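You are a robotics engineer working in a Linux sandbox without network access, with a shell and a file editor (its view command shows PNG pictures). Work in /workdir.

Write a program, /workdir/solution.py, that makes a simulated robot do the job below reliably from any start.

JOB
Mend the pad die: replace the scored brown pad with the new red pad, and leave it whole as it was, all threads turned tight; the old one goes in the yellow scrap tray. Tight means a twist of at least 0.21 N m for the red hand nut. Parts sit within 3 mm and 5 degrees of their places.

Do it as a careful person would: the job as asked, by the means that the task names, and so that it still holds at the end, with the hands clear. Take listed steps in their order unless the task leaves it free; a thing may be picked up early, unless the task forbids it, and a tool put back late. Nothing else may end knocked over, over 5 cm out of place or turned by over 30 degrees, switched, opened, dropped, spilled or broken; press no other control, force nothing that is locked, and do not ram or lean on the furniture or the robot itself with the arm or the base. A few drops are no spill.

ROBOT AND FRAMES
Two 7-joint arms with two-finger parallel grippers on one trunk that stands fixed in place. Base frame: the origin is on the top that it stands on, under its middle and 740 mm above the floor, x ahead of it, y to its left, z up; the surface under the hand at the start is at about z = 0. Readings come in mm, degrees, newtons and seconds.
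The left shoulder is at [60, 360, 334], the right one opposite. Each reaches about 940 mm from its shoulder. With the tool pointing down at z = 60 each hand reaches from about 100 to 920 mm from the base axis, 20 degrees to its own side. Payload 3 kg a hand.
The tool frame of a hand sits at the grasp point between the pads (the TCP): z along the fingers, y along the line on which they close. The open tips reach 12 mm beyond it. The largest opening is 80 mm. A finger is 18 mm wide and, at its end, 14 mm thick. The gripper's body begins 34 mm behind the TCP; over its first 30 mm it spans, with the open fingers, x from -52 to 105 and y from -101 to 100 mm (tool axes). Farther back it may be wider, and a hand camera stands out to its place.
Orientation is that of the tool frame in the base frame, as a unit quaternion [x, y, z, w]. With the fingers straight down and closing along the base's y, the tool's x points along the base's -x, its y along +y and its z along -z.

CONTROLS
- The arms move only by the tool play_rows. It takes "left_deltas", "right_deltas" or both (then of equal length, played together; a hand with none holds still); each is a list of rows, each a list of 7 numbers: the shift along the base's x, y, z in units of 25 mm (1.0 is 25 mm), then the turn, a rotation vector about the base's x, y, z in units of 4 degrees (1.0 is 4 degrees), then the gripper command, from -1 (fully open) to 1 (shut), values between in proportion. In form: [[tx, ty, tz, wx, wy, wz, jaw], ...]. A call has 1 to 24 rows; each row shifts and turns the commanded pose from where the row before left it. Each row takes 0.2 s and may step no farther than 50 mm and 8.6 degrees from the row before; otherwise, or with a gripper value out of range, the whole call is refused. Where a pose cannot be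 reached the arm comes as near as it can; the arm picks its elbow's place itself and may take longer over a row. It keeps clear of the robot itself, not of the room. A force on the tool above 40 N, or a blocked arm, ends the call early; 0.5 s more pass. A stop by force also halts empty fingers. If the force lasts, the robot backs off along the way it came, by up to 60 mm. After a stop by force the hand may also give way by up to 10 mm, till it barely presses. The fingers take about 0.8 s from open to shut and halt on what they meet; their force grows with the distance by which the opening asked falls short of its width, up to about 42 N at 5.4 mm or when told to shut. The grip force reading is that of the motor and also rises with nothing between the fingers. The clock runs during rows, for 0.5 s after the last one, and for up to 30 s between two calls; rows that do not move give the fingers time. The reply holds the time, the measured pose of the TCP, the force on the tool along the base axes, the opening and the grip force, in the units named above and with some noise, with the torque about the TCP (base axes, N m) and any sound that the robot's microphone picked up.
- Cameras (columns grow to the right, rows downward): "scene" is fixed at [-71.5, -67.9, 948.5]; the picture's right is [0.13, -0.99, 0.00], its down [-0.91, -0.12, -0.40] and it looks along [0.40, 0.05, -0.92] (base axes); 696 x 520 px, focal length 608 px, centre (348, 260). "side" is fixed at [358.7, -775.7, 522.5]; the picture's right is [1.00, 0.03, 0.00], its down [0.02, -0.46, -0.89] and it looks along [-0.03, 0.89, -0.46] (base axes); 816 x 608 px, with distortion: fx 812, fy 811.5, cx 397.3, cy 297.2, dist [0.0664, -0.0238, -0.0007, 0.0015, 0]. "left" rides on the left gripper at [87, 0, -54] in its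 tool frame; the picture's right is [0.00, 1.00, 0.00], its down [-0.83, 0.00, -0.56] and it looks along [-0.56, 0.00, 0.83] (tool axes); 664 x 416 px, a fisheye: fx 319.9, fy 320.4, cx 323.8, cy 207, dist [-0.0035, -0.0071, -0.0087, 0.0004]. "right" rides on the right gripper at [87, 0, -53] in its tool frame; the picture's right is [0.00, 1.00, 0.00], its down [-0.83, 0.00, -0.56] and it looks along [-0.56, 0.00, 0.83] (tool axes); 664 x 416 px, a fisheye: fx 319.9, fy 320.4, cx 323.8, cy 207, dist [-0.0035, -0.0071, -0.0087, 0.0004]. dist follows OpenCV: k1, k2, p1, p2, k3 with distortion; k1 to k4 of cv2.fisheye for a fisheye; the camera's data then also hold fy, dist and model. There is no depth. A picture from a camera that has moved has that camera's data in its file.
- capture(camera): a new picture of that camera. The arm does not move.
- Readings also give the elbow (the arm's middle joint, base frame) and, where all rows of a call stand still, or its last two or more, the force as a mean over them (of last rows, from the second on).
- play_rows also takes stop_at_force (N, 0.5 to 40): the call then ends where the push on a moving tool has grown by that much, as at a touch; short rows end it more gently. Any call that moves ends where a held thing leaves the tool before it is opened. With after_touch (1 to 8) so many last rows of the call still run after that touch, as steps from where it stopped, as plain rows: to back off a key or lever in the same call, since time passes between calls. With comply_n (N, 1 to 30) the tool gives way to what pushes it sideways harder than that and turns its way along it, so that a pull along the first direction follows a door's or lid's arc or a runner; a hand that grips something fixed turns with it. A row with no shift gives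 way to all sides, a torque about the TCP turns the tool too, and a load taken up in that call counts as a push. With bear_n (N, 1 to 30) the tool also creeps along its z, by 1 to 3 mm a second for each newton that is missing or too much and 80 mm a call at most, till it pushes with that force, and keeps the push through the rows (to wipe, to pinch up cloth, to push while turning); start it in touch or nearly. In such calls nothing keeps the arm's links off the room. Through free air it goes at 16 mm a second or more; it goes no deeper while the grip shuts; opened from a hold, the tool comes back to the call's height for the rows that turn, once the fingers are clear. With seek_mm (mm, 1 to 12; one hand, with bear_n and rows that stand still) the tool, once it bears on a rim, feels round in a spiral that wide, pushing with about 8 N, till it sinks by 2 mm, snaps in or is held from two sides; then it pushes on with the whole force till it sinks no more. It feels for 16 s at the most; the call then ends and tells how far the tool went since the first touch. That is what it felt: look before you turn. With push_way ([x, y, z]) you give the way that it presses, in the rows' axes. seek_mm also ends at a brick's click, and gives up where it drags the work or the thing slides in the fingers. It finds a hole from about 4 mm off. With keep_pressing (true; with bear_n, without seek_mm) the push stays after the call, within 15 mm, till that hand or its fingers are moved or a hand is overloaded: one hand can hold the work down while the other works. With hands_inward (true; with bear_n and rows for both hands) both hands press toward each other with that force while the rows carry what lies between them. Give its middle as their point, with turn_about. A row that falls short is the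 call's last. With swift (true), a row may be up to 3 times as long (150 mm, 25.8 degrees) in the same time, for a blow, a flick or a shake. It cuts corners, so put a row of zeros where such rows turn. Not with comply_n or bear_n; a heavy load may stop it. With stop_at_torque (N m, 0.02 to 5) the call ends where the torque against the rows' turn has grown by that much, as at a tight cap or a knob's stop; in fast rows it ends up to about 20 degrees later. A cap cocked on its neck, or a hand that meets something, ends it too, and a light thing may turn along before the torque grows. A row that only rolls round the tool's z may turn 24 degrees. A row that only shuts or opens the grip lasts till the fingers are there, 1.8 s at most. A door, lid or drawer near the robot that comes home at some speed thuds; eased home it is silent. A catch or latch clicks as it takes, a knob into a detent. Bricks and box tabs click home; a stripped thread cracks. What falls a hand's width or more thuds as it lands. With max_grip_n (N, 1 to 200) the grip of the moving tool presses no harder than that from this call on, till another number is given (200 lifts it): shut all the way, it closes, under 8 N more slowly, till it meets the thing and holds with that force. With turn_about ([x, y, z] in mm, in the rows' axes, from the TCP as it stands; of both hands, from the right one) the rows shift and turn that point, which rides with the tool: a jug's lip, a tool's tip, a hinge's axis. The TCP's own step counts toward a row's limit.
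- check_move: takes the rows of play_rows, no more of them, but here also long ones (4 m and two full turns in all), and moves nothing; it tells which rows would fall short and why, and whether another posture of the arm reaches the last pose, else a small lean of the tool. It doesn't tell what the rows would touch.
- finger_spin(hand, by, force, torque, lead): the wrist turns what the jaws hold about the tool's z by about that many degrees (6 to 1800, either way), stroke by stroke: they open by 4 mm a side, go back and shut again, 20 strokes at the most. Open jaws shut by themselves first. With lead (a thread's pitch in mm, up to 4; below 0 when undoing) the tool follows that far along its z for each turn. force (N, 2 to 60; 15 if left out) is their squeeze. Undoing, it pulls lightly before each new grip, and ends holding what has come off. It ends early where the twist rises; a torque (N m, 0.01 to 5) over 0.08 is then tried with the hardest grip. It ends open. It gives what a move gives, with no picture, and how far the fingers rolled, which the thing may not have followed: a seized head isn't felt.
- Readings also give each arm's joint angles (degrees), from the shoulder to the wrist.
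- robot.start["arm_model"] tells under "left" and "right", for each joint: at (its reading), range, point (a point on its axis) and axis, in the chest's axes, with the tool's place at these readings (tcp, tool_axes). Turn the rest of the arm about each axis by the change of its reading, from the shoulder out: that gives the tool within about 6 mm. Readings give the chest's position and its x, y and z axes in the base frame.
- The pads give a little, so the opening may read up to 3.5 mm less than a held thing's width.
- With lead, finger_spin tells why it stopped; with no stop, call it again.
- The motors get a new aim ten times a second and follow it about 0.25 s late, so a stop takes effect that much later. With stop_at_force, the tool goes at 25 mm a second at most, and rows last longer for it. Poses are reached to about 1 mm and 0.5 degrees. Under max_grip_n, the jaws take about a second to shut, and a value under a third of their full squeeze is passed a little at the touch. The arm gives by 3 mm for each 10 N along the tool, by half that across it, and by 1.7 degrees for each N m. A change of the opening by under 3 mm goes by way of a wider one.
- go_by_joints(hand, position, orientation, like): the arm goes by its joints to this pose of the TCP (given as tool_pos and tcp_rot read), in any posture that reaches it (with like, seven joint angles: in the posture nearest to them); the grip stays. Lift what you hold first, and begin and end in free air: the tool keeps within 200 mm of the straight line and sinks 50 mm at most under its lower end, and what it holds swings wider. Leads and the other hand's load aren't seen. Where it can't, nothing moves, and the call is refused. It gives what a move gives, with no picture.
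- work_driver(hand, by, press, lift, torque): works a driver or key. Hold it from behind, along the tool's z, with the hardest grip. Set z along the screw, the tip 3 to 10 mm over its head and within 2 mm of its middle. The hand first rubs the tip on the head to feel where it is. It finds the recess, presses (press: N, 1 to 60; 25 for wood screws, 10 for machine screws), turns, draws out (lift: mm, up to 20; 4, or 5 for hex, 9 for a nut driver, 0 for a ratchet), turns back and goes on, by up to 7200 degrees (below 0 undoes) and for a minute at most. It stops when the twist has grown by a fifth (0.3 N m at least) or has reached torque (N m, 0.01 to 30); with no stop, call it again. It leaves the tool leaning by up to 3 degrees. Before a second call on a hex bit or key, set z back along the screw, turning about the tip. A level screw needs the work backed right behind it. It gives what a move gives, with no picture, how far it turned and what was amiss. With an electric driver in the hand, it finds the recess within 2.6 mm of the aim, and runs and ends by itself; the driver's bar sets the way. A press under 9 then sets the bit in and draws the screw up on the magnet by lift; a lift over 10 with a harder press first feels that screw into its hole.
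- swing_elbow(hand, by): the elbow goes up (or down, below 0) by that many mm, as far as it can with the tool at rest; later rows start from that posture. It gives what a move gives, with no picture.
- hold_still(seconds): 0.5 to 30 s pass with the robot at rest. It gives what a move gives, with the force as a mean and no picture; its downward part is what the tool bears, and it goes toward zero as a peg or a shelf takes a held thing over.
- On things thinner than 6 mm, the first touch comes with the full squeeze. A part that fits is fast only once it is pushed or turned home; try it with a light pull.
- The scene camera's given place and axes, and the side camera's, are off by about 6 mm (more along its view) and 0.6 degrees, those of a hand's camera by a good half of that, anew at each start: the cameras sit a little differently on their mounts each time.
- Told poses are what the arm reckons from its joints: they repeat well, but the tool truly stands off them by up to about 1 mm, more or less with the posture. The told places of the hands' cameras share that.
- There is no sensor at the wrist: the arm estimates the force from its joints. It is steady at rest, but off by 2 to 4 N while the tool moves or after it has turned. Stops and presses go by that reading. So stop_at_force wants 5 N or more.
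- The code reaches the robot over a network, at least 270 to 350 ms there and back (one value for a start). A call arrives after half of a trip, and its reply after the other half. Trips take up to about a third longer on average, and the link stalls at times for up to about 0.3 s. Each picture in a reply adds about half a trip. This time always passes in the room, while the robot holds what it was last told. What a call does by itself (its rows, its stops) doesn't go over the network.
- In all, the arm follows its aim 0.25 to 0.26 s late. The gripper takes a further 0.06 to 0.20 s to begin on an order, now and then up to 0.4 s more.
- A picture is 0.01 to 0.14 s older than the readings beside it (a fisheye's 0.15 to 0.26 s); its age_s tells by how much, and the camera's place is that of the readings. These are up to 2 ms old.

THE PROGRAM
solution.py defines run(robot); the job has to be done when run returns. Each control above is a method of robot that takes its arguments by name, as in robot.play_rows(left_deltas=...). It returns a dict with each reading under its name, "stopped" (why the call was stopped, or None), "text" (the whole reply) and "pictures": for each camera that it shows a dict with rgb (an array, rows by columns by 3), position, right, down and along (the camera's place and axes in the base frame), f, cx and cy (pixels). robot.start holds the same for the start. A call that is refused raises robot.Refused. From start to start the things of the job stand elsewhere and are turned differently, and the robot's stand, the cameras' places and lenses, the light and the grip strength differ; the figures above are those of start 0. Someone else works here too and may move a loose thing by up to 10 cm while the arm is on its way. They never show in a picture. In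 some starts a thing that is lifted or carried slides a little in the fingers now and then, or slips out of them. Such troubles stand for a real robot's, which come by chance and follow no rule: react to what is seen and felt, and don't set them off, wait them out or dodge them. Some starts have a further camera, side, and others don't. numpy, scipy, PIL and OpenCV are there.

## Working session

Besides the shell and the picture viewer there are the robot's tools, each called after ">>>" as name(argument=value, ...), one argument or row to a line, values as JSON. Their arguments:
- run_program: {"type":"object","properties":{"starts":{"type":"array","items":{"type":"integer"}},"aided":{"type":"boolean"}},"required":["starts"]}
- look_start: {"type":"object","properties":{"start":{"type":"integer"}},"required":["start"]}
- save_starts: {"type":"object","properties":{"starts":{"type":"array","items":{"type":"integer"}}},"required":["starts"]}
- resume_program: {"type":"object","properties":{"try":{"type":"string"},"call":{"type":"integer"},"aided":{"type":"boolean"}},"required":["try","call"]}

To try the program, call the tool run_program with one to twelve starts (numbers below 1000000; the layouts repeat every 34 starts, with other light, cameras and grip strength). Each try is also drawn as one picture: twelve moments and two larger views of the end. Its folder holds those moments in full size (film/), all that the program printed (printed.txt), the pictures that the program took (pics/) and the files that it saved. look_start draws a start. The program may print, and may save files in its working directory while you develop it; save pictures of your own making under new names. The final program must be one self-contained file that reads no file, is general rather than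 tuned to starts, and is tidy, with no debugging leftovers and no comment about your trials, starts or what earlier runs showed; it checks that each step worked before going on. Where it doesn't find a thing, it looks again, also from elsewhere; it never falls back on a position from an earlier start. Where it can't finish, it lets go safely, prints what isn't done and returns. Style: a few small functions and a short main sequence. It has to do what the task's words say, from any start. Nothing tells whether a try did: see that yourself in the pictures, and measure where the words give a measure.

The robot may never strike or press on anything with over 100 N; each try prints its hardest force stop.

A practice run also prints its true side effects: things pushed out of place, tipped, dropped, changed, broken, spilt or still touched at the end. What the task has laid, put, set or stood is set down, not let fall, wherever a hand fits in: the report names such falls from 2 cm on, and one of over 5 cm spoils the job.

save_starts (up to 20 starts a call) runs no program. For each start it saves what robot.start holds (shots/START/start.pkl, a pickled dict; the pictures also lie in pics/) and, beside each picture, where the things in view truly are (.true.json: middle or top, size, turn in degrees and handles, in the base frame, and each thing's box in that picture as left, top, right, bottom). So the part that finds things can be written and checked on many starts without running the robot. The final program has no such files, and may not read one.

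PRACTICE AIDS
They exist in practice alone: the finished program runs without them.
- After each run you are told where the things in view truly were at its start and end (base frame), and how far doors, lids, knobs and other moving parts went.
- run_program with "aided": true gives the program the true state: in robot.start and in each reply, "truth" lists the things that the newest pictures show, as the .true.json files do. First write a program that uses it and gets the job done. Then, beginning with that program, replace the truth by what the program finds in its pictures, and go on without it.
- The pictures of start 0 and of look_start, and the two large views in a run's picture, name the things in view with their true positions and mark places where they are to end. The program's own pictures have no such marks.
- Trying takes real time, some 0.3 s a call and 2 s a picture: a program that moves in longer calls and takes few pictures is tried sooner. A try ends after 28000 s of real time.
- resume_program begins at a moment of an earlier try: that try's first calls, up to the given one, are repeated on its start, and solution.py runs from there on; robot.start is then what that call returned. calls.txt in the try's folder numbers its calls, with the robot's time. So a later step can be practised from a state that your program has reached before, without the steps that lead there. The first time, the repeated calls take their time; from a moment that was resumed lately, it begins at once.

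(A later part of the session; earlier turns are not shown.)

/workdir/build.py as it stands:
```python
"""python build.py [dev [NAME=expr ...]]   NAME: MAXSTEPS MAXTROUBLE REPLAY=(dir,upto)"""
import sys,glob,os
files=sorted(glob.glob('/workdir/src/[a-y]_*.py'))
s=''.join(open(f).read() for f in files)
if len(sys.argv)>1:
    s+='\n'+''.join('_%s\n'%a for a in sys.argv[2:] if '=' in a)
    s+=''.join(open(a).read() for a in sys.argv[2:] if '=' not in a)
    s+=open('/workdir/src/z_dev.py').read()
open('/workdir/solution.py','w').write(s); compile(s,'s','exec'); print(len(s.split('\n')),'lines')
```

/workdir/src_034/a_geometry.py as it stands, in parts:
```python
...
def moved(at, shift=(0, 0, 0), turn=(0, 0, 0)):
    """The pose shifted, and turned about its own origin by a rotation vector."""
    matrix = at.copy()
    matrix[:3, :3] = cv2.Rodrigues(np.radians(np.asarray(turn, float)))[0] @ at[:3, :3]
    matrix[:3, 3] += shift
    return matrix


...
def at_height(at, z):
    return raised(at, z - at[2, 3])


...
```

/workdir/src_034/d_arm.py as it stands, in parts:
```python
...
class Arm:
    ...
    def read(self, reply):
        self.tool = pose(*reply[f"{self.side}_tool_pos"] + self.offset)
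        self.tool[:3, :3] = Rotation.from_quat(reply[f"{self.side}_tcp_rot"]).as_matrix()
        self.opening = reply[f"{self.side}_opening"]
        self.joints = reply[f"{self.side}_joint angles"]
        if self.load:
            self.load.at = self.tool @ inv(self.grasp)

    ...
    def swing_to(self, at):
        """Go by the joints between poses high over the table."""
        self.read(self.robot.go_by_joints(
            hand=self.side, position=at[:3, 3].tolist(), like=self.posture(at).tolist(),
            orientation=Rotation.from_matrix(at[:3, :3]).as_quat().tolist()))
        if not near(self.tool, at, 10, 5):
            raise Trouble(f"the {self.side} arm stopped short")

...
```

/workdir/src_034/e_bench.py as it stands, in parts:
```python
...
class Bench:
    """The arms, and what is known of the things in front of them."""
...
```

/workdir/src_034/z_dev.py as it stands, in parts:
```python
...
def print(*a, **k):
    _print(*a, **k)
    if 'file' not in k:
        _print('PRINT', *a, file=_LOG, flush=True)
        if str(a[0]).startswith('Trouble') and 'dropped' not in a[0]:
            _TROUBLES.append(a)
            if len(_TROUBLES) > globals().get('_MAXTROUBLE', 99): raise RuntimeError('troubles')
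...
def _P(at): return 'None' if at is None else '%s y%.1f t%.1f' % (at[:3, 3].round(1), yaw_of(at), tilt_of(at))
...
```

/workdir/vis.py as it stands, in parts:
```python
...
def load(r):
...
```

>>> run_program(
  starts=[204,205,206,207,208,209,210,211,212,213,214,215],
)

```text
start 204: the program ran to its end; ended at 843 s after 373 calls; force stops 1, the hardest at 40 N; side effects: none; picture: runs/034_start204/film.png
truly, at the start (base frame, mm): new red pad middle [239.0, -186.0, 20.0], turned -50.0 degrees; keeper plate middle [355.0, -60.0, 47.0], turned -90.0 degrees; red hand nut middle [355.0, 26.0, 59.0], turned -90.0 degrees; red hand nut middle [355.0, -146.0, 59.0], turned -90.0 degrees; scored brown pad middle [355.0, -60.0, 48.0], turned -90.0 degrees; yellow scrap tray top [365.0, 165.0, 4.0], turned -90.0 degrees; pad die leaflet middle [572.0, -153.0, 133.0], turned -103.0 degrees; yellow scrap tray middle [365.0, 165.0, 15.0], turned -90.0 degrees; blue banded die middle [250.0, -430.0, 32.0], turned -90.0 degrees; die set-up leaflet middle [624.0, -680.0, 133.0], turned -90.0 degrees; green banded die middle [250.0, -506.0, 32.0], turned -90.0 degrees
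truly, at the end (base frame, mm): new red pad middle [355.0, -60.0, 48.0], turned -90.0 degrees; keeper plate middle [355.0, -60.0, 47.0], turned -90.0 degrees; red hand nut middle [355.0, 26.0, 59.0], turned -117.0 degrees; red hand nut middle [355.0, -146.0, 59.0], turned -25.0 degrees; scored brown pad middle [369.0, 166.0, 24.0], turned -91.0 degrees; yellow scrap tray top [365.0, 165.0, 4.0], turned -90.0 degrees
Trouble: the right arm stopped short: stopped in row 11 (right hand): the force on the tool passed its limit at 40 N (the readings are from after the stop); the commanded pose is now the measured one.
The die is mended.

start 205: the program ran to its end; ended at 677 s after 357 calls; force stops 0; side effects: none; picture: runs/034_start205/film.png
truly, at the start (base frame, mm): new red pad middle [85.0, -102.0, 20.0], turned -153.0 degrees; keeper plate middle [255.0, -60.0, 47.0], turned -90.0 degrees; red hand nut middle [255.0, 26.0, 59.0], turned -90.0 degrees; red hand nut middle [255.0, -146.0, 59.0], turned -90.0 degrees; scored brown pad middle [255.0, -60.0, 48.0], turned -90.0 degrees; yellow scrap tray top [269.0, 118.0, 4.0], turned 172.0 degrees; pad die leaflet middle [500.0, -68.0, 133.0], turned -82.0 degrees; die set-up leaflet middle [524.0, -680.0, 133.0], turned -90.0 degrees; yellow scrap tray middle [269.0, 118.0, 15.0], turned 172.0 degrees
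truly, at the end (base frame, mm): new red pad middle [-7.0, -129.0, 20.0], turned -153.0 degrees; keeper plate middle [130.0, 90.0, 5.0], turned -90.0 degrees; red hand nut middle [280.0, 242.0, 7.0], turned 0.0 degrees; red hand nut middle [310.0, -240.0, 7.0], turned 0.0 degrees; scored brown pad middle [270.0, 117.0, 24.0], turned -8.0 degrees; yellow scrap tray top [269.0, 118.0, 4.0], turned 172.0 degrees; blue banded die middle [150.0, -430.0, 32.0], turned -90.0 degrees; yellow scrap tray middle [269.0, 118.0, 15.0], turned 172.0 degrees; green banded die middle [150.0, -506.0, 32.0], turned -90.0 degrees; pad die leaflet middle [500.0, -68.0, 133.0], turned -82.0 degrees
Trouble: the left arm stopped short.
Trouble: no hand has a clear way with the red pad.
Trouble: the left arm stopped short.
Trouble: the left arm stopped short.
Trouble: the left arm stopped short.
Trouble: the left arm stopped short.
Trouble: the left arm stopped short.
Trouble: the left arm stopped short.
Trouble: the left arm stopped short.
Trouble: the left arm stopped short.
Trouble: the left arm stopped short.
Trouble: the left arm stopped short.
Not done: put in the red pad; put on the keeper plate; screw the right nut tight; screw the left nut tight; see that the brown pad is still in the tray

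start 206: the program ran to its end; ended at 968 s after 423 calls; force stops 0; side effects: none; picture: runs/034_start206/film.png
truly, at the start (base frame, mm): new red pad middle [251.0, -180.0, 20.0], turned -13.0 degrees; keeper plate middle [305.0, -10.0, 47.0], turned -90.0 degrees; red hand nut middle [305.0, 76.0, 59.0], turned -90.0 degrees; red hand nut middle [305.0, -96.0, 59.0], turned -90.0 degrees; scored brown pad middle [305.0, -10.0, 48.0], turned -90.0 degrees; yellow scrap tray top [315.0, 215.0, 4.0], turned -90.0 degrees; pad die leaflet middle [535.0, -80.0, 133.0], turned -91.0 degrees; yellow scrap tray middle [315.0, 215.0, 15.0], turned -90.0 degrees
truly, at the end (base frame, mm): new red pad middle [305.0, -10.0, 48.0], turned 90.0 degrees; keeper plate middle [305.0, -11.0, 47.0], turned -90.0 degrees; red hand nut middle [305.0, 76.0, 59.0], turned -22.0 degrees; red hand nut middle [305.0, -96.0, 59.0], turned -17.0 degrees; scored brown pad middle [315.0, 216.0, 24.0], turned -90.0 degrees; yellow scrap tray top [315.0, 215.0, 4.0], turned -90.0 degrees
Trouble: the red pad left the fingers.
Trouble: the keeper plate left the fingers.
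Trouble: the keeper plate left the fingers.
The die is mended.

start 207: the program ran to its end; ended at 842 s after 353 calls; force stops 0; side effects: none; picture: runs/034_start207/film.png
truly, at the start (base frame, mm): new red pad middle [332.0, -78.0, 20.0], turned -163.0 degrees; keeper plate middle [305.0, 90.0, 47.0], turned -90.0 degrees; red hand nut middle [305.0, 176.0, 59.0], turned -90.0 degrees; red hand nut middle [305.0, 4.0, 59.0], turned -90.0 degrees; scored brown pad middle [305.0, 90.0, 48.0], turned -90.0 degrees; yellow scrap tray top [302.0, 273.0, 4.0], turned 93.0 degrees; pad die leaflet middle [551.0, 29.0, 133.0], turned -86.0 degrees; yellow scrap tray middle [302.0, 273.0, 15.0], turned 93.0 degrees
truly, at the end (base frame, mm): new red pad middle [305.0, 90.0, 48.0], turned -90.0 degrees; keeper plate middle [305.0, 90.0, 47.0], turned -90.0 degrees; red hand nut middle [305.0, 176.0, 59.0], turned -22.0 degrees; red hand nut middle [305.0, 4.0, 59.0], turned 21.0 degrees; scored brown pad middle [303.0, 271.0, 24.0], turned -87.0 degrees; yellow scrap tray top [302.0, 273.0, 4.0], turned 93.0 degrees
The die is mended.

start 208: the program ran to its end; ended at 1031 s after 450 calls; force stops 0; side effects: none; picture: runs/034_start208/film.png
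truly, at the start (base frame, mm): new red pad middle [166.0, -260.0, 20.0], turned -42.0 degrees; keeper plate middle [355.0, -60.0, 47.0], turned -90.0 degrees; red hand nut middle [355.0, 26.0, 59.0], turned -90.0 degrees; red hand nut middle [355.0, -146.0, 59.0], turned -90.0 degrees; scored brown pad middle [355.0, -60.0, 48.0], turned -90.0 degrees; yellow scrap tray top [365.0, 165.0, 4.0], turned -90.0 degrees; pad die leaflet middle [592.0, 62.0, 133.0], turned -86.0 degrees; yellow scrap tray middle [365.0, 165.0, 15.0], turned -90.0 degrees; die set-up leaflet middle [624.0, -680.0, 133.0], turned -90.0 degrees
truly, at the end (base frame, mm): new red pad middle [355.0, -60.0, 48.0], turned -90.0 degrees; keeper plate middle [355.0, -60.0, 47.0], turned -90.0 degrees; red hand nut middle [355.0, 26.0, 59.0], turned -113.0 degrees; red hand nut middle [355.0, -146.0, 59.0], turned 20.0 degrees; scored brown pad middle [367.0, 164.0, 24.0], turned -90.0 degrees; yellow scrap tray top [365.0, 165.0, 4.0], turned -90.0 degrees
Trouble: the right nut left the fingers.
The die is mended.

start 209: the program ran to its end; ended at 866 s after 375 calls; force stops 0; side effects: none; picture: runs/034_start209/film.png
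truly, at the start (base frame, mm): new red pad middle [218.0, -70.0, 20.0], turned 59.0 degrees; keeper plate middle [355.0, -60.0, 47.0], turned -90.0 degrees; red hand nut middle [355.0, 26.0, 59.0], turned -90.0 degrees; red hand nut middle [355.0, -146.0, 59.0], turned -90.0 degrees; scored brown pad middle [355.0, -60.0, 48.0], turned -90.0 degrees; yellow scrap tray top [365.0, 165.0, 4.0], turned -90.0 degrees; pad die leaflet middle [568.0, -183.0, 133.0], turned -88.0 degrees; yellow scrap tray middle [365.0, 165.0, 15.0], turned -90.0 degrees
truly, at the end (base frame, mm): new red pad middle [355.0, -60.0, 48.0], turned 90.0 degrees; keeper plate middle [355.0, -60.0, 47.0], turned -90.0 degrees; red hand nut middle [355.0, 26.0, 59.0], turned -27.0 degrees; red hand nut middle [355.0, -146.0, 59.0], turned -24.0 degrees; scored brown pad middle [364.0, 165.0, 24.0], turned -92.0 degrees; yellow scrap tray top [365.0, 165.0, 4.0], turned -90.0 degrees
Trouble: the keeper plate left the fingers.
The die is mended.

start 210: the program ran to its end; ended at 816 s after 347 calls; force stops 0; side effects: none; picture: runs/034_start210/film.png
truly, at the start (base frame, mm): new red pad middle [216.0, -75.0, 20.0], turned 116.0 degrees; keeper plate middle [355.0, -60.0, 47.0], turned -90.0 degrees; red hand nut middle [355.0, 26.0, 59.0], turned -90.0 degrees; red hand nut middle [355.0, -146.0, 59.0], turned -90.0 degrees; scored brown pad middle [355.0, -60.0, 48.0], turned -90.0 degrees; yellow scrap tray top [365.0, 165.0, 4.0], turned -90.0 degrees; pad die leaflet middle [607.0, -75.0, 133.0], turned -96.0 degrees; blue banded die middle [250.0, -430.0, 32.0], turned -90.0 degrees; yellow scrap tray middle [365.0, 165.0, 15.0], turned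 -90.0 degrees; die set-up leaflet middle [624.0, -680.0, 133.0], turned -90.0 degrees; green banded die middle [250.0, -506.0, 32.0], turned -90.0 degrees; yellow banded die middle [250.0, -580.0, 32.0], turned -90.0 degrees
truly, at the end (base frame, mm): new red pad middle [355.0, -60.0, 48.0], turned 90.0 degrees; keeper plate middle [356.0, -61.0, 47.0], turned -90.0 degrees; red hand nut middle [355.0, 26.0, 59.0], turned 18.0 degrees; red hand nut middle [355.0, -146.0, 59.0], turned -24.0 degrees; scored brown pad middle [368.0, 168.0, 24.0], turned -90.0 degrees; yellow scrap tray top [365.0, 165.0, 4.0], turned -90.0 degrees
The die is mended.

start 211: the program ran to its end; ended at 802 s after 344 calls; force stops 0; side effects: none; picture: runs/034_start211/film.png
truly, at the start (base frame, mm): new red pad middle [219.0, 8.0, 20.0], turned -56.0 degrees; keeper plate middle [355.0, -10.0, 47.0], turned -90.0 degrees; red hand nut middle [355.0, 76.0, 59.0], turned -90.0 degrees; red hand nut middle [355.0, -96.0, 59.0], turned -90.0 degrees; scored brown pad middle [355.0, -10.0, 48.0], turned -90.0 degrees; yellow scrap tray top [365.0, 215.0, 4.0], turned -90.0 degrees; pad die leaflet middle [576.0, 15.0, 133.0], turned -87.0 degrees; yellow scrap tray middle [365.0, 215.0, 15.0], turned -90.0 degrees
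truly, at the end (base frame, mm): new red pad middle [355.0, -10.0, 48.0], turned -90.0 degrees; keeper plate middle [355.0, -10.0, 47.0], turned -90.0 degrees; red hand nut middle [355.0, 76.0, 59.0], turned -113.0 degrees; red hand nut middle [355.0, -96.0, 59.0], turned -23.0 degrees; scored brown pad middle [367.0, 214.0, 24.0], turned -89.0 degrees; yellow scrap tray top [365.0, 215.0, 4.0], turned -90.0 degrees
The die is mended.

start 212: the program ran to its end; ended at 821 s after 348 calls; force stops 0; side effects: none; picture: runs/034_start212/film.png
truly, at the start (base frame, mm): new red pad middle [154.0, 30.0, 20.0], turned -20.0 degrees; keeper plate middle [305.0, 40.0, 47.0], turned -90.0 degrees; red hand nut middle [305.0, 126.0, 59.0], turned -90.0 degrees; red hand nut middle [305.0, -46.0, 59.0], turned -90.0 degrees; scored brown pad middle [305.0, 40.0, 48.0], turned -90.0 degrees; yellow scrap tray top [262.0, 206.0, 4.0], turned -157.0 degrees; pad die leaflet middle [526.0, 59.0, 133.0], turned -83.0 degrees
truly, at the end (base frame, mm): new red pad middle [305.0, 40.0, 48.0], turned -90.0 degrees; keeper plate middle [306.0, 40.0, 47.0], turned -90.0 degrees; red hand nut middle [305.0, 126.0, 59.0], turned 18.0 degrees; red hand nut middle [305.0, -46.0, 59.0], turned -68.0 degrees; scored brown pad middle [263.0, 207.0, 24.0], turned 23.0 degrees; yellow scrap tray top [262.0, 206.0, 4.0], turned -157.0 degrees
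The die is mended.

start 213: the program ran to its end; ended at 796 s after 347 calls; force stops 0; side effects: none; picture: runs/034_start213/film.png
truly, at the start (base frame, mm): new red pad middle [234.0, -254.0, 20.0], turned -100.0 degrees; keeper plate middle [355.0, -10.0, 47.0], turned -90.0 degrees; red hand nut middle [355.0, 76.0, 59.0], turned -90.0 degrees; red hand nut middle [355.0, -96.0, 59.0], turned -90.0 degrees; scored brown pad middle [355.0, -10.0, 48.0], turned -90.0 degrees; yellow scrap tray top [312.0, 162.0, 4.0], turned 18.0 degrees; pad die leaflet middle [589.0, 123.0, 133.0], turned -100.0 degrees; yellow scrap tray middle [312.0, 162.0, 15.0], turned 18.0 degrees; blue banded die middle [250.0, -380.0, 32.0], turned -90.0 degrees
truly, at the end (base frame, mm): new red pad middle [355.0, -10.0, 48.0], turned -90.0 degrees; keeper plate middle [355.0, -10.0, 47.0], turned -90.0 degrees; red hand nut middle [355.0, 76.0, 59.0], turned 8.0 degrees; red hand nut middle [355.0, -96.0, 59.0], turned -22.0 degrees; scored brown pad middle [315.0, 161.0, 24.0], turned -162.0 degrees; yellow scrap tray top [312.0, 162.0, 4.0], turned 17.0 degrees
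The die is mended.

start 214: the program ran to its end; ended at 829 s after 346 calls; force stops 0; side effects: none; picture: runs/034_start214/film.png
truly, at the start (base frame, mm): new red pad middle [189.0, -203.0, 20.0], turned 7.0 degrees; keeper plate middle [255.0, -60.0, 47.0], turned -90.0 degrees; red hand nut middle [255.0, 26.0, 59.0], turned -90.0 degrees; red hand nut middle [255.0, -146.0, 59.0], turned -90.0 degrees; scored brown pad middle [255.0, -60.0, 48.0], turned -90.0 degrees; yellow scrap tray top [265.0, 165.0, 4.0], turned -90.0 degrees; pad die leaflet middle [507.0, -31.0, 133.0], turned -88.0 degrees; die set-up leaflet middle [524.0, -680.0, 133.0], turned -90.0 degrees; yellow scrap tray middle [265.0, 165.0, 15.0], turned -90.0 degrees
truly, at the end (base frame, mm): new red pad middle [255.0, -60.0, 48.0], turned 90.0 degrees; keeper plate middle [254.0, -60.0, 47.0], turned -90.0 degrees; red hand nut middle [255.0, 26.0, 59.0], turned -20.0 degrees; red hand nut middle [255.0, -146.0, 59.0], turned -67.0 degrees; scored brown pad middle [267.0, 167.0, 24.0], turned -91.0 degrees; yellow scrap tray top [265.0, 165.0, 4.0], turned -90.0 degrees
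The die is mended.

start 215: the program ran to its end; ended at 853 s after 380 calls; force stops 0; side effects: none; picture: runs/034_start215/film.png
truly, at the start (base frame, mm): new red pad middle [451.0, 83.0, 20.0], turned 10.0 degrees; keeper plate middle [355.0, 40.0, 47.0], turned -90.0 degrees; red hand nut middle [355.0, 126.0, 59.0], turned -90.0 degrees; red hand nut middle [355.0, -46.0, 59.0], turned -90.0 degrees; scored brown pad middle [355.0, 40.0, 48.0], turned -90.0 degrees; yellow scrap tray top [324.0, 218.0, 4.0], turned -147.0 degrees; pad die leaflet middle [618.0, 61.0, 133.0], turned -89.0 degrees; yellow scrap tray middle [324.0, 218.0, 15.0], turned -147.0 degrees; blue banded die middle [250.0, -330.0, 32.0], turned -90.0 degrees
truly, at the end (base frame, mm): new red pad middle [355.0, 40.0, 48.0], turned 90.0 degrees; keeper plate middle [355.0, 40.0, 47.0], turned -90.0 degrees; red hand nut middle [355.0, 126.0, 59.0], turned 65.0 degrees; red hand nut middle [355.0, -46.0, 59.0], turned -24.0 degrees; scored brown pad middle [324.0, 219.0, 24.0], turned -146.0 degrees; yellow scrap tray top [324.0, 218.0, 4.0], turned -147.0 degrees
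Trouble: the keeper plate left the fingers.
The die is mended.
```

```bash
cd /workdir
ls runs/034_start205/; tail -n +215 runs/034_start205/calls.txt | cut -c1-200 | grep -v check_move | head -50
```

```text
calls.txt
film
film.png
pics
printed.txt
solution.py
215 501.7 s capture
217 505.0 s go_by_joints
218 509.2 s play_rows
219 510.3 s play_rows
220 511.4 s play_rows
221 515.5 s play_rows
222 518.2 s go_by_joints
223 518.6 s capture
224 520.1 s capture
232 525.9 s go_by_joints
233 532.2 s play_rows
234 532.6 s capture
236 539.1 s play_rows
237 539.5 s capture
239 544.2 s play_rows
240 544.6 s capture
243 549.7 s play_rows
244 550.1 s capture
338 651.3 s play_rows
339 652.6 s play_rows
340 654.1 s play_rows
341 655.3 s play_rows
342 656.9 s play_rows
343 658.0 s play_rows
344 659.5 s play_rows
345 660.6 s play_rows
346 662.2 s play_rows
347 663.3 s play_rows
348 664.9 s play_rows
349 666.0 s play_rows
350 667.6 s play_rows
351 668.7 s play_rows
352 670.2 s play_rows
353 671.3 s play_rows
354 672.9 s play_rows
355 673.9 s play_rows
356 675.5 s play_rows
357 676.5 s play_rows
```

View /workdir/runs/034_start205/film.png

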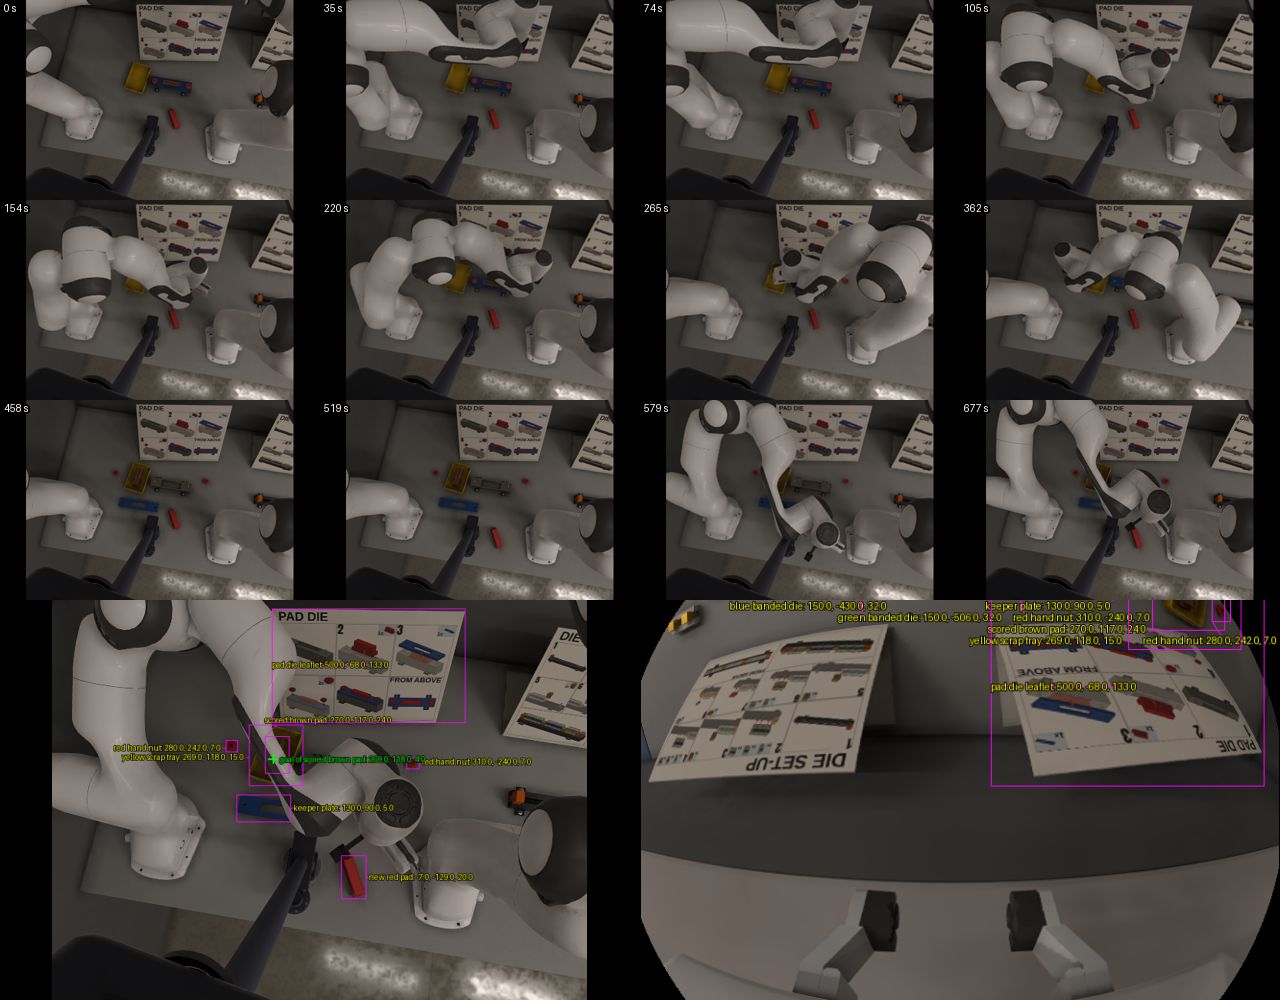

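```bash
cd /workdir && python build.py dev MAXTROUBLE=3 CHECK=1; for r in 89 94; do grep -B26 "finger [lr]" runs/031_start$r/log.txt | grep -e finger -e "play_r . [23] " | sed -e 's/ e \[.*q \[[^]]*\]//' -e 's/  */ /g' -e "s/{'by.*25}//" -e "s/'head pan[^']*',*//"| cut -c1-150; grep "seated.*nut" runs/031_start$r/log.txt; done
```

```text
1619 lines
416 t906 play_r l 2 [355.2 -45. 73.4] [-9.2 -0.1 -0.3] o 40.4 F [ 0 0 -1] 
419 t913 play_r l 2 [355. -44.9 72.8] [-9.4 0. 0.1] o 40.4 F [2 1 0] 
422 t920 play_r l 2 [354.6 -44.8 72. ] [-9.4 0.1 -0.1] o 40.4 F [ 2 2 -1] 
425 t927 play_r l 2 [354.9 -45.3 71.1] [-9.3 -0.1 0.4] o 40.4 F [ 2 2 -1] 
428 t934 play_r l 2 [354.5 -45. 71.3] [-9.5 0. 0.1] o 40.4 F [ 2 1 -1] 
431 t941 play_r l 2 [354.9 -44.5 70.7] [-9.2 0. 0. ] o 40.4 F [1 1 0] 
438 t960 play_r l 2 [354.4 -44.9 67.9] [-9.5 0. 0. ] o 40.4 F [2 1 0] 
441 t968 play_r l 2 [354.9 -45.3 67. ] [-9.5 0.4 0.1] o 40.4 F [ 2 0 -1] 
442 t985 finger l 0  [354.7 -45.2 66.6] [-158.9 0.2 -0.1] o 44.6 F [ 0 1 -1] ['fingers rolled: 186.0', 'strokes: 3', 'stopped: the twist at the wrist 
471 t1043 play_r l 2 [354.8 126.9 73.5] [6.1 0.2 0. ] o 39.9 F [0 1 1] 
474 t1050 play_r l 2 [354.4 127.7 73.4] [6.2 0.1 0. ] o 40.0 F [0 1 2] 
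479 t1064 play_r l 2 [355. 127.3 71. ] [ 6. 0.3 -0.1] o 40.0 F [1 2 0] 
486 t1083 play_r l 2 [354.3 127.1 69.8] [ 6.2 -0.1 0.1] o 39.9 F [2 2 1] 
491 t1095 play_r l 2 [354.7 126.8 68.9] [6.1 0. 0. ] o 39.9 F [0 1 1] 
494 t1103 play_r l 2 [354.5 127.5 66.4] [ 6.4 -0.2 -0.1] o 39.9 F [1 1 2] 
495 t1121 finger l 0  [354.6 126.7 65.7] [-170.7 -0.2 0.2] o 44.7 F [0 0 2] ['fingers rolled: 224.0', 'strokes: 3', 'stopped: the twist at the wrist r
      seated right nut [354.9 -45.   59. ] y-89.9 t0.0 ov ['0.82', '0.79', '0.71']  ERR [-0.1  1.  -0. ] y-19.9 truetilt 0
      seated left nut [354.7 127.   59. ] y-89.9 t0.0 ov ['0.87', '0.83', '0.74']  ERR [-0.3  1.  -0. ] y-8.9 truetilt 0
366 t805 play_r r 2 [ 356. -146.5 73.5] [170.6 0.1 0.1] o 40.3 F [ 2 0 -1] 
373 t824 play_r r 2 [ 356.1 -146. 71.8] [170.4 -0. -0.1] o 40.3 F [ 1 -1 -2] 
376 t830 play_r r 2 [ 356.7 -145.7 71.8] [170.2 -0.1 0.2] o 40.3 F [ 1 0 -2] 
381 t844 play_r r 2 [ 356.6 -146.1 70.7] [170.9 -0.1 0.1] o 40.3 F [ 2 -2 -3] 
384 t852 play_r r 2 [ 355.6 -146.1 69.4] [170.8 0.1 -0. ] o 40.3 F [ 2 -2 -2] 
387 t859 play_r r 2 [ 355.9 -145.8 68.7] [170.8 -0.2 0.1] o 40.3 F [ 1 0 -1] 
392 t888 finger r 0  [ 356.5 -147. 65.9] [-34.2 0.3 -0.1] o 44.6 F [-2 0 6] ['fingers rolled: 234.0', 'strokes: 3', 'stopped: the twist at the wrist r
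421 t949 play_r r 2 [356.1 25.6 72.7] [-172.7 0.2 0. ] o 40.3 F [ 2 0 -4] 
428 t968 play_r r 2 [356.3 25.6 71.1] [-173. -0.3 -0.2] o 40.3 F [ 2 -1 -4] 
431 t975 play_r r 2 [355.8 25.9 70.5] [-173. 0.2 -0.1] o 40.3 F [ 2 -1 -4] 
434 t983 play_r r 2 [357.1 26.1 69.6] [-172.7 -0. 0.2] o 40.5 F [ 1 0 -3] 
437 t990 play_r r 2 [357. 26.1 70.7] [-172.8 -0.3 -0.3] o 40.3 F [ 2 3 -4] 
440 t997 play_r r 2 [356.4 25.7 69.1] [-173.1 -0.2 -0. ] o 40.3 F [ 2 0 -3] 
443 t1004 play_r r 2 [356.5 26. 67.5] [-173.1 0.1 0.1] o 40.3 F [ 1 0 -3] 
446 t1027 finger r 0  [356.5 26.2 66.2] [37.7 -0.4 -0. ] o 44.6 F [0 0 0] ['fingers rolled: 210.0', 'strokes: 3', 'stopped: the twist at the wrist ros
      seated right nut [ 355.  -145.8   59. ] y-90.0 t0.0 ov ['0.89', '0.84', '0.74']  ERR [-0.   0.2  0. ] y-11.0 truetilt 0
      seated left nut [354.9  26.2  59. ] y-90.0 t0.0 ov ['0.87', '0.85', '0.76']  ERR [-0.1  0.2  0. ] y22.0 truetilt 0
```

>>> run_program(
  starts=[204,205,213],
  aided=true,
)

```text
start 204: the program ran to its end; ended at 836 s after 365 calls; force stops 0; side effects: none; picture: runs/035_start204/film.png
truly, at the start (base frame, mm): new red pad middle [239.0, -186.0, 20.0], turned -50.0 degrees; keeper plate middle [355.0, -60.0, 47.0], turned -90.0 degrees; red hand nut middle [355.0, 26.0, 59.0], turned -90.0 degrees; red hand nut middle [355.0, -146.0, 59.0], turned -90.0 degrees; scored brown pad middle [355.0, -60.0, 48.0], turned -90.0 degrees; yellow scrap tray top [365.0, 165.0, 4.0], turned -90.0 degrees; pad die leaflet middle [572.0, -153.0, 133.0], turned -103.0 degrees; yellow scrap tray middle [365.0, 165.0, 15.0], turned -90.0 degrees; blue banded die middle [250.0, -430.0, 32.0], turned -90.0 degrees; die set-up leaflet middle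 [624.0, -680.0, 133.0], turned -90.0 degrees; green banded die middle [250.0, -506.0, 32.0], turned -90.0 degrees
truly, at the end (base frame, mm): new red pad middle [355.0, -60.0, 48.0], turned -90.0 degrees; keeper plate middle [355.0, -60.0, 47.0], turned -90.0 degrees; red hand nut middle [355.0, 26.0, 59.0], turned -24.0 degrees; red hand nut middle [355.0, -146.0, 59.0], turned -27.0 degrees; scored brown pad middle [368.0, 166.0, 24.0], turned -90.0 degrees; yellow scrap tray top [365.0, 165.0, 4.0], turned -90.0 degrees
The die is mended.

start 205: the program ran to its end; ended at 1123 s after 466 calls; force stops 2, the hardest at 40 N; side effects: none; picture: runs/035_start205/film.png
truly, at the start (base frame, mm): new red pad middle [85.0, -102.0, 20.0], turned -153.0 degrees; keeper plate middle [255.0, -60.0, 47.0], turned -90.0 degrees; red hand nut middle [255.0, 26.0, 59.0], turned -90.0 degrees; red hand nut middle [255.0, -146.0, 59.0], turned -90.0 degrees; scored brown pad middle [255.0, -60.0, 48.0], turned -90.0 degrees; yellow scrap tray top [269.0, 118.0, 4.0], turned 172.0 degrees; pad die leaflet middle [500.0, -68.0, 133.0], turned -82.0 degrees; die set-up leaflet middle [524.0, -680.0, 133.0], turned -90.0 degrees; yellow scrap tray middle [269.0, 118.0, 15.0], turned 172.0 degrees
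truly, at the end (base frame, mm): new red pad middle [255.0, -60.0, 48.0], turned -90.0 degrees; keeper plate middle [255.0, -61.0, 47.0], turned -90.0 degrees; red hand nut middle [255.0, 26.0, 59.0], turned -69.0 degrees; red hand nut middle [255.0, -146.0, 59.0], turned -71.0 degrees; scored brown pad middle [269.0, 117.0, 24.0], turned -8.0 degrees; yellow scrap tray top [269.0, 118.0, 4.0], turned 172.0 degrees
The die is mended.

start 213: the program ran to its end; ended at 901 s after 385 calls; force stops 1, the hardest at 40 N; side effects: none; picture: runs/035_start213/film.png
truly, at the start (base frame, mm): new red pad middle [234.0, -254.0, 20.0], turned -100.0 degrees; keeper plate middle [355.0, -10.0, 47.0], turned -90.0 degrees; red hand nut middle [355.0, 76.0, 59.0], turned -90.0 degrees; red hand nut middle [355.0, -96.0, 59.0], turned -90.0 degrees; scored brown pad middle [355.0, -10.0, 48.0], turned -90.0 degrees; yellow scrap tray top [312.0, 162.0, 4.0], turned 18.0 degrees; pad die leaflet middle [589.0, 123.0, 133.0], turned -100.0 degrees; yellow scrap tray middle [312.0, 162.0, 15.0], turned 18.0 degrees; blue banded die middle [250.0, -380.0, 32.0], turned -90.0 degrees
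truly, at the end (base frame, mm): new red pad middle [355.0, -10.0, 48.0], turned -90.0 degrees; keeper plate middle [355.0, -10.0, 47.0], turned -90.0 degrees; red hand nut middle [355.0, 76.0, 59.0], turned 105.0 degrees; red hand nut middle [355.0, -96.0, 59.0], turned 68.0 degrees; scored brown pad middle [314.0, 160.0, 24.0], turned 18.0 degrees; yellow scrap tray top [312.0, 162.0, 4.0], turned 17.0 degrees
Trouble: the left arm stopped short: stopped in row 1 (left hand): the force on the tool passed its limit at 40 N (the readings are from after the stop); the commanded pose is now the measured one.
The die is mended.
```

```bash
cd /workdir && cat > fs.sh <<'E'
#!/bin/bash
# fs.sh run : context of force stops
grep -B${2:-4} -A${3:-2} 'passed its limit' runs/$1/log.txt | grep -v -e ' check ' -e PRINT | sed -e 's/ e \[[^]]*\]//' -e 's/  */ /g' -e "s/'stops so far[^']*',*//" -e "s/'head pan[^']*',*//" | cut -c1-190
E
chmod +x fs.sh; ./fs.sh 035_start205; echo; ./fs.sh 035_start213; grep -h -e TWIST -e "finger [lr]" runs/035*/log.txt | sed -e 's/ e \[.*q \[[^]]*\]//' -e 's/  */ /g' -e "s/{'by.*25}//" -e "s/'stops so far[^']*',*//" -e "s/'head pan[^']*',*//"| cut -c1-130
```

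```text
209 t492 play_r l 14 [ 85.9 -102.1 92.3] [-100.1 -0.2 0. ] o 3.6 F [1 0 0] q [ 49 16 34 144 -23 24 3] 
210 capture left
 seen_at red pad [ 85.6 -102.1 20. ] y27.1 t0.0 ov 0.98 ERR [ 0.6 -0.1 0. ] y0.1 truetilt 0 (0.1s)
211 t496 play_r l 12 {'stop_at_force': 6} [ 85.4 -102.9 52.7] [-100. -0.2 0. ] o 3.6 F [0 0 2] q [ 54 23 27 142 -31 20 10] ["stopped in row 12 (left hand): the force on the tool changed by a
212 t498 play_r l 20 {'bear_n': 5} [ 89.4 -103.2 52.6] [-100.1 -0.2 0. ] o 3.6 F [-1 0 1] q [ 54 23 27 142 -31 20 9] [ 'stopped in row 3 (left hand): the force on the tool passed its limit a
213 t499 play_r l 2 [ 89.3 -103.6 92.5] [-100. -0.2 0. ] o 3.6 F [-1 -1 0] q [ 48 17 34 143 -23 24 3] []
214 t503 play_r l 14 [ 330.1 -109.5 330.3] [-105.2 0.3 -0.2] o 3.6 F [0 0 0] q [ 26 -1 34 120 0 61 -46] []
--
244 t577 play_r l 17 [ 87.7 -104. 91.6] [-99.7 -0. -0.3] o 4.1 F [0 0 0] q [ 34 21 47 142 -35 27 12] []
245 capture left
 seen_at red pad [ 87.8 -103.4 20. ] y27.2 t0.0 ov 0.98 ERR [0.8 0.6 0. ] y0.2 truetilt 0 (0.1s)
246 t581 play_r l 12 {'stop_at_force': 6} [ 87.7 -104.2 52.7] [-100. 0.1 0.1] o 4.1 F [-1 0 1] q [ 42 27 38 140 -44 24 18] [ "stopped in row 12 (left hand): the force on the tool changed by 
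247 t584 play_r l 20 {'bear_n': 5} [ 129.8 -104. 52.7] [-100. 0.1 0.1] o 4.1 F [-1 0 1] q [ 37 27 38 139 -43 25 12] [ 'stopped in row 13 (left hand): the force on the tool passed its limit a
248 t586 play_r l 2 [ 129.6 -104.4 93. ] [-100. 0.1 0.1] o 4.1 F [-1 0 -1] q [ 31 21 46 141 -34 28 6] []
249 t590 play_r l 13 [ 329.2 -110.4 329.9] [-105.1 -0.1 -0.1] o 4.1 F [-1 1 1] q [ 2 -2 58 120 2 61 -46] []

 seen_at left nut None ov 0.00 TRUE [([189.0, 91.0, 7.0], 46.0, 0), ([340.0, -210.0, 7.0], 45.0, 0)] (0.1s)
 seen_at right nut [ 341.8 -211.1 7. ] y-42.8 t0.0 ov 0.90 ERR [ 1.8 -1.1 0. ] y2.2 truetilt 0 (0.1s)
169 t392 play_r l 2 [ 130.4 -119.2 46. ] [-89.7 -0.4 0.1] o 47.7 F [ 0 3 -1] q [ 78 23 3 139 -4 17 -5] []
170 t395 play_r l 10 {'stop_at_force': 6} [ 130.2 -120.8 13.7] [-90.2 -0.6 0.1] o 47.7 F [-2 -2 1] q [ 78 28 3 138 -5 14 -5] []
171 t396 play_r l 2 [ 130.8 -119.7 12.6] [-90.2 -0.2 0. ] o 58.7 F [-1 -2 -1] q [ 78 29 3 138 -5 14 -5] [  'stopped in row 1 (left hand): the force on the tool passed its limit at 40 N (the 
172 t400 play_r l 14 [ 330.1 -110.3 330.2] [-105.2 -0.2 0. ] o 67.7 F [-2 -3 -1] q [ 58 -1 2 120 0 61 -45] [ ]
173 t403 go_by_ l 0 [509.9 360.3 500. ] [-0.1 -0.1 0. ] o 67.7 F [-1 -1 -2] q [ 0 -20 0 115 0 85 0] [ ]
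291 t646 finger l 0  [ 354.1 -146. 66.3] [-158.4 0.1 0. ] o 44.6 F [ 0 2 -1] [ 'fingers rolled: 202.0', 'strokes: 3', 'stopped: th
TWIST before [([131.0, 120.0, 7.0], 1.0), ([355.0, -146.0, 59.0], -24.0)]
298 t669 finger l 0  [ 354.7 -145.9 66.9] [-41.2 0. 0. ] o 44.6 F [-1 1 -2] [ 'fingers rolled: 22.0', 'strokes: 2', 'stopped: the 
TWIST after [([131.0, 120.0, 7.0], 1.0), ([355.0, -146.0, 59.0], -27.0)]
352 t804 finger r 0  [356.5 26.3 65.5] [44.5 -0.3 0. ] o 45.2 F [ 0 -1 -2] [ 'fingers rolled: 185.0', 'strokes: 3', 'stopped: the 
TWIST before [([355.0, 26.0, 59.0], -22.0), ([355.0, -146.0, 59.0], -27.0)]
359 t826 finger r 0  [356.1 26.1 65.6] [171.4 0. 0. ] o 45.7 F [ 1 1 -1] [ 'fingers rolled: 2.0', 'strokes: 2', 'stopped: the twis
TWIST after [([355.0, 26.0, 59.0], -24.0), ([355.0, -146.0, 59.0], -27.0)]
390 t925 finger l 0  [ 254.9 -145.8 66.7] [-174.2 0.2 0. ] o 44.5 F [1 0 0] [ 'fingers rolled: 202.0', 'strokes: 3', 'stopped: the
TWIST before [([280.0, 241.0, 7.0], -1.0), ([255.0, -146.0, 59.0], -70.0)]
397 t946 finger l 0  [ 255.3 -146.2 66. ] [-25.7 0.2 -0.2] o 44.7 F [-3 2 1] [ 'fingers rolled: 1.0', 'strokes: 2', 'stopped: the 
TWIST after [([280.0, 241.0, 7.0], -1.0), ([255.0, -146.0, 59.0], -71.0)]
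453 t1089 finger r 0  [255.2 26. 66. ] [38.5 0.4 0. ] o 45.7 F [-1 2 -1] [ 'fingers rolled: 185.0', 'strokes: 3', 'stopped: the tw
TWIST before [([255.0, 26.0, 59.0], -67.0), ([255.0, -146.0, 59.0], -71.0)]
460 t1112 finger r 0  [255.6 25.9 66.1] [-173. 0.3 0. ] o 45.6 F [ 2 1 -1] [ 'fingers rolled: 11.0', 'strokes: 2', 'stopped: the t
TWIST after [([255.0, 26.0, 59.0], -69.0), ([255.0, -146.0, 59.0], -71.0)]
310 t711 finger l 0  [355.3 -96.4 66.7] [-155.8 0.1 0. ] o 44.6 F [ 1 -1 2] [  'fingers rolled: 203.0', 'strokes: 3', 'stopped: th
TWIST before [([189.0, 91.0, 7.0], 46.0), ([355.0, -96.0, 59.0], 69.0)]
317 t732 finger l 0  [355.3 -96.6 66.8] [-13.6 -0.2 -0.1] o 45.0 F [1 1 1] [  'fingers rolled: 2.0', 'strokes: 2', 'stopped: the t
TWIST after [([189.0, 91.0, 7.0], 46.0), ([355.0, -96.0, 59.0], 68.0)]
372 t868 finger r 0  [355.4 76.1 65.7] [31.3 -0.1 0.1] o 44.6 F [-2 -2 1] [  'fingers rolled: 203.0', 'strokes: 3', 'stopped: the 
TWIST before [([355.0, 76.0, 59.0], 106.0), ([355.0, -96.0, 59.0], 68.0)]
379 t890 finger r 0  [355.1 75.9 66.3] [-179.9 0. -0.2] o 45.6 F [ 1 -1 1] [  'fingers rolled: 1.0', 'strokes: 2', 'stopped: the t
TWIST after [([355.0, 76.0, 59.0], 105.0), ([355.0, -96.0, 59.0], 68.0)]
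```

```bash
cd /workdir && diff <(awk '{print $4}' runs/034_start204/calls.txt) <(awk '{print $4}' runs/035_start204/calls.txt) | grep '^[0-9]' | head; paste <(cat runs/034_start204/calls.txt) <(cat runs/035_start204/calls.txt) | awk '{d=$2-$6; if ((d-p)^2>1) print $0, d; p=d}' | head -12
```

```text
141a142,145
286a291,296
311,316d320
319,331d322
333d323
361a352
363a355
48 110.3 s play_rows	48 109.8 s play_rows 0.5
50 116.4 s play_rows	50 113.8 s play_rows 2.6
68 160.1 s play_rows	68 155.4 s play_rows 4.7
70 164.1 s play_rows	70 161.2 s play_rows 2.9
71 167.1 s play_rows	71 162.4 s play_rows 4.7
73 171.5 s play_rows	73 168.3 s play_rows 3.2
74 174.5 s play_rows	74 169.5 s play_rows 5
76 178.5 s play_rows	76 175.4 s play_rows 3.1
77 181.5 s play_rows	77 176.6 s play_rows 4.9
79 185.7 s play_rows	79 182.5 s play_rows 3.2
115 268.6 s play_rows	115 263.0 s play_rows 5.6
117 273.1 s play_rows	117 268.9 s play_rows 4.2
```

```bash
cd /workdir && sed -n '296,336p' runs/034_start204/calls.txt | awk '{printf "%s:%s:%s ", $1,$2,substr($4,1,4)}'; ls runs/034_start204/pics | tail -14 | tr '\n' ' '; ls runs/034_start204/film
```

```text
296:653.4:chec 297:656.0:go_b 298:659.7:play 299:660.0:capt 300:664.5:play 301:664.8:capt 302:666.7:play 303:669.5:play 304:669.8:capt 305:670.3:chec 306:674.4:play 307:674.7:capt 308:676.6:play 309:679.4:play 310:682.2:play 311:691.8:chec 312:695.4:play 313:695.7:capt 314:697.5:play 315:700.4:play 316:701.8:play 317:703.2:play 318:706.5:play 319:709.4:go_b 320:709.6:capt 321:711.7:chec 322:712.0:chec 323:715.5:go_b 324:719.5:play 325:719.8:capt 326:724.1:play 327:724.4:capt 328:726.2:play 329:729.0:play 330:729.4:capt 331:729.9:chec 332:733.8:play 333:734.1:capt 334:735.8:play 335:738.7:play 336:742.3:play 366_scene.json 366_scene.png 371_right.json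 371_right.png 373_right.json 373_right.png 376_right.json 376_right.png 379_right.json 379_right.png 419_right.json 419_right.png 422_scene.json 422_scene.png 00_0s.png
01_33s.png
02_82s.png
03_116s.png
04_189s.png
05_251s.png
06_376s.png
07_478s.png
08_574s.png
09_651s.png
10_789s.png
11_843s.png
```

```bash
cd /workdir && cat > x3.py <<'E'
def run(robot):
    now = robot.hold_still(seconds=0.5); robot.start = _pk.load(open('/workdir/runs/035_start205/calls.pkl', 'rb'))[0][2]
    b = Bench(robot); L, R = b.arms
    for a in b.arms: a.read(now)
    print(_P(L.tool), L.joints, now['left_elbow'])
    def chk(a, *c):
        rows = [row for row in a.rows(c, step=120, swing=60) if norm(row[:6]) > 1e-3]
        return robot.check_move(**{a.side + '_deltas': rows})['text'][:420].replace('\n', ' | ')
    print(chk(L, at_height(L.tool, 310)))
    print(chk(L, L.gate))
    print(chk(L, moved(L.tool, (150, 0, 0))))
    try: L.swing_to(L.gate); print('swing ok', L.joints)
    except Exception as e: print('swing', e)
E
python build.py dev x3.py
```

```text
1630 lines
```

>>> resume_program(
  try="034_start205",
  call=244,
  aided=true,
)

```text
start 205: the program ran to its end; ended at 558 s after 5 calls; force stops 0; side effects: none; picture: runs/036_start205/film.png
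truly, at the start (base frame, mm): new red pad middle [85.0, -102.0, 20.0], turned -153.0 degrees; keeper plate middle [255.0, -60.0, 47.0], turned -90.0 degrees; red hand nut middle [255.0, 26.0, 59.0], turned -90.0 degrees; red hand nut middle [255.0, -146.0, 59.0], turned -90.0 degrees; scored brown pad middle [255.0, -60.0, 48.0], turned -90.0 degrees; yellow scrap tray top [269.0, 118.0, 4.0], turned 172.0 degrees; pad die leaflet middle [500.0, -68.0, 133.0], turned -82.0 degrees; die set-up leaflet middle [524.0, -680.0, 133.0], turned -90.0 degrees; yellow scrap tray middle [269.0, 118.0, 15.0], turned 172.0 degrees
truly, at the end (base frame, mm): new red pad middle [-7.0, -129.0, 20.0], turned -153.0 degrees; keeper plate middle [130.0, 90.0, 5.0], turned -90.0 degrees; red hand nut middle [280.0, 242.0, 7.0], turned 0.0 degrees; red hand nut middle [310.0, -240.0, 7.0], turned 0.0 degrees; scored brown pad middle [270.0, 117.0, 24.0], turned -8.0 degrees; yellow scrap tray top [269.0, 118.0, 4.0], turned 172.0 degrees; pad die leaflet middle [500.0, -68.0, 133.0], turned -82.0 degrees; yellow scrap tray middle [269.0, 118.0, 15.0], turned 172.0 degrees
[  -4.8 -128.9  169.8] y-22.8 t179.8 [14.2, 57.8, 87.0, 132.7, -66.9, 67.0, 118.5] [301.0, 214.1, 499.0]
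every row is in reach
left hand would fall short: row 2, 3, 4 (row 2: the arm would meet the other arm; short by 79.0 mm and 18.0 degrees; another posture of the arm reaches the last pose)
every row is in reach
swing ok [53.5, -0.9, 6.5, 119.9, 0.1, 61.0, -45.4]
```

```bash
cd /workdir && cat > solution.py <<'E'
import numpy as np
def run(robot):
    robot.capture(camera='left')
    def P(tag, rows, **k):
        r = robot.play_rows(left_deltas=[[x/25,y/25,z/25,0,0,0,0.9] for x,y,z in rows], **k)
        t=[t for t in r['truth'] if t['name']=='new red pad'][0]
        print(tag, '%.1f'%r['t'], r['left_tool_pos'], np.round(r['left_contact_force']), r['left_opening'], t['centre'], t['yaw'], t['tilt'], (r['stopped'] or '')[11:75])
        return r
    Z=(0,0,0)
    P('still',[Z]*3)
    for k in range(4): P('down',[(0,0,-0.7),Z,Z])
    P('up',[(0,0,1.4),Z,Z])
    for s in (1,-1,1,-1): P('plain',[(3.75*s,0,0)]*20, stop_at_force=20)
    for s in (1,-1,1,-1):
        P('u',[(0,0,8)]); P('touch',[(0,0,-4)]*3, stop_at_force=6)
        P('bear',[(3.75*s,0,0)]*20, bear_n=5, push_way=[0,0,-1])
E
```

```text
(no output)
```

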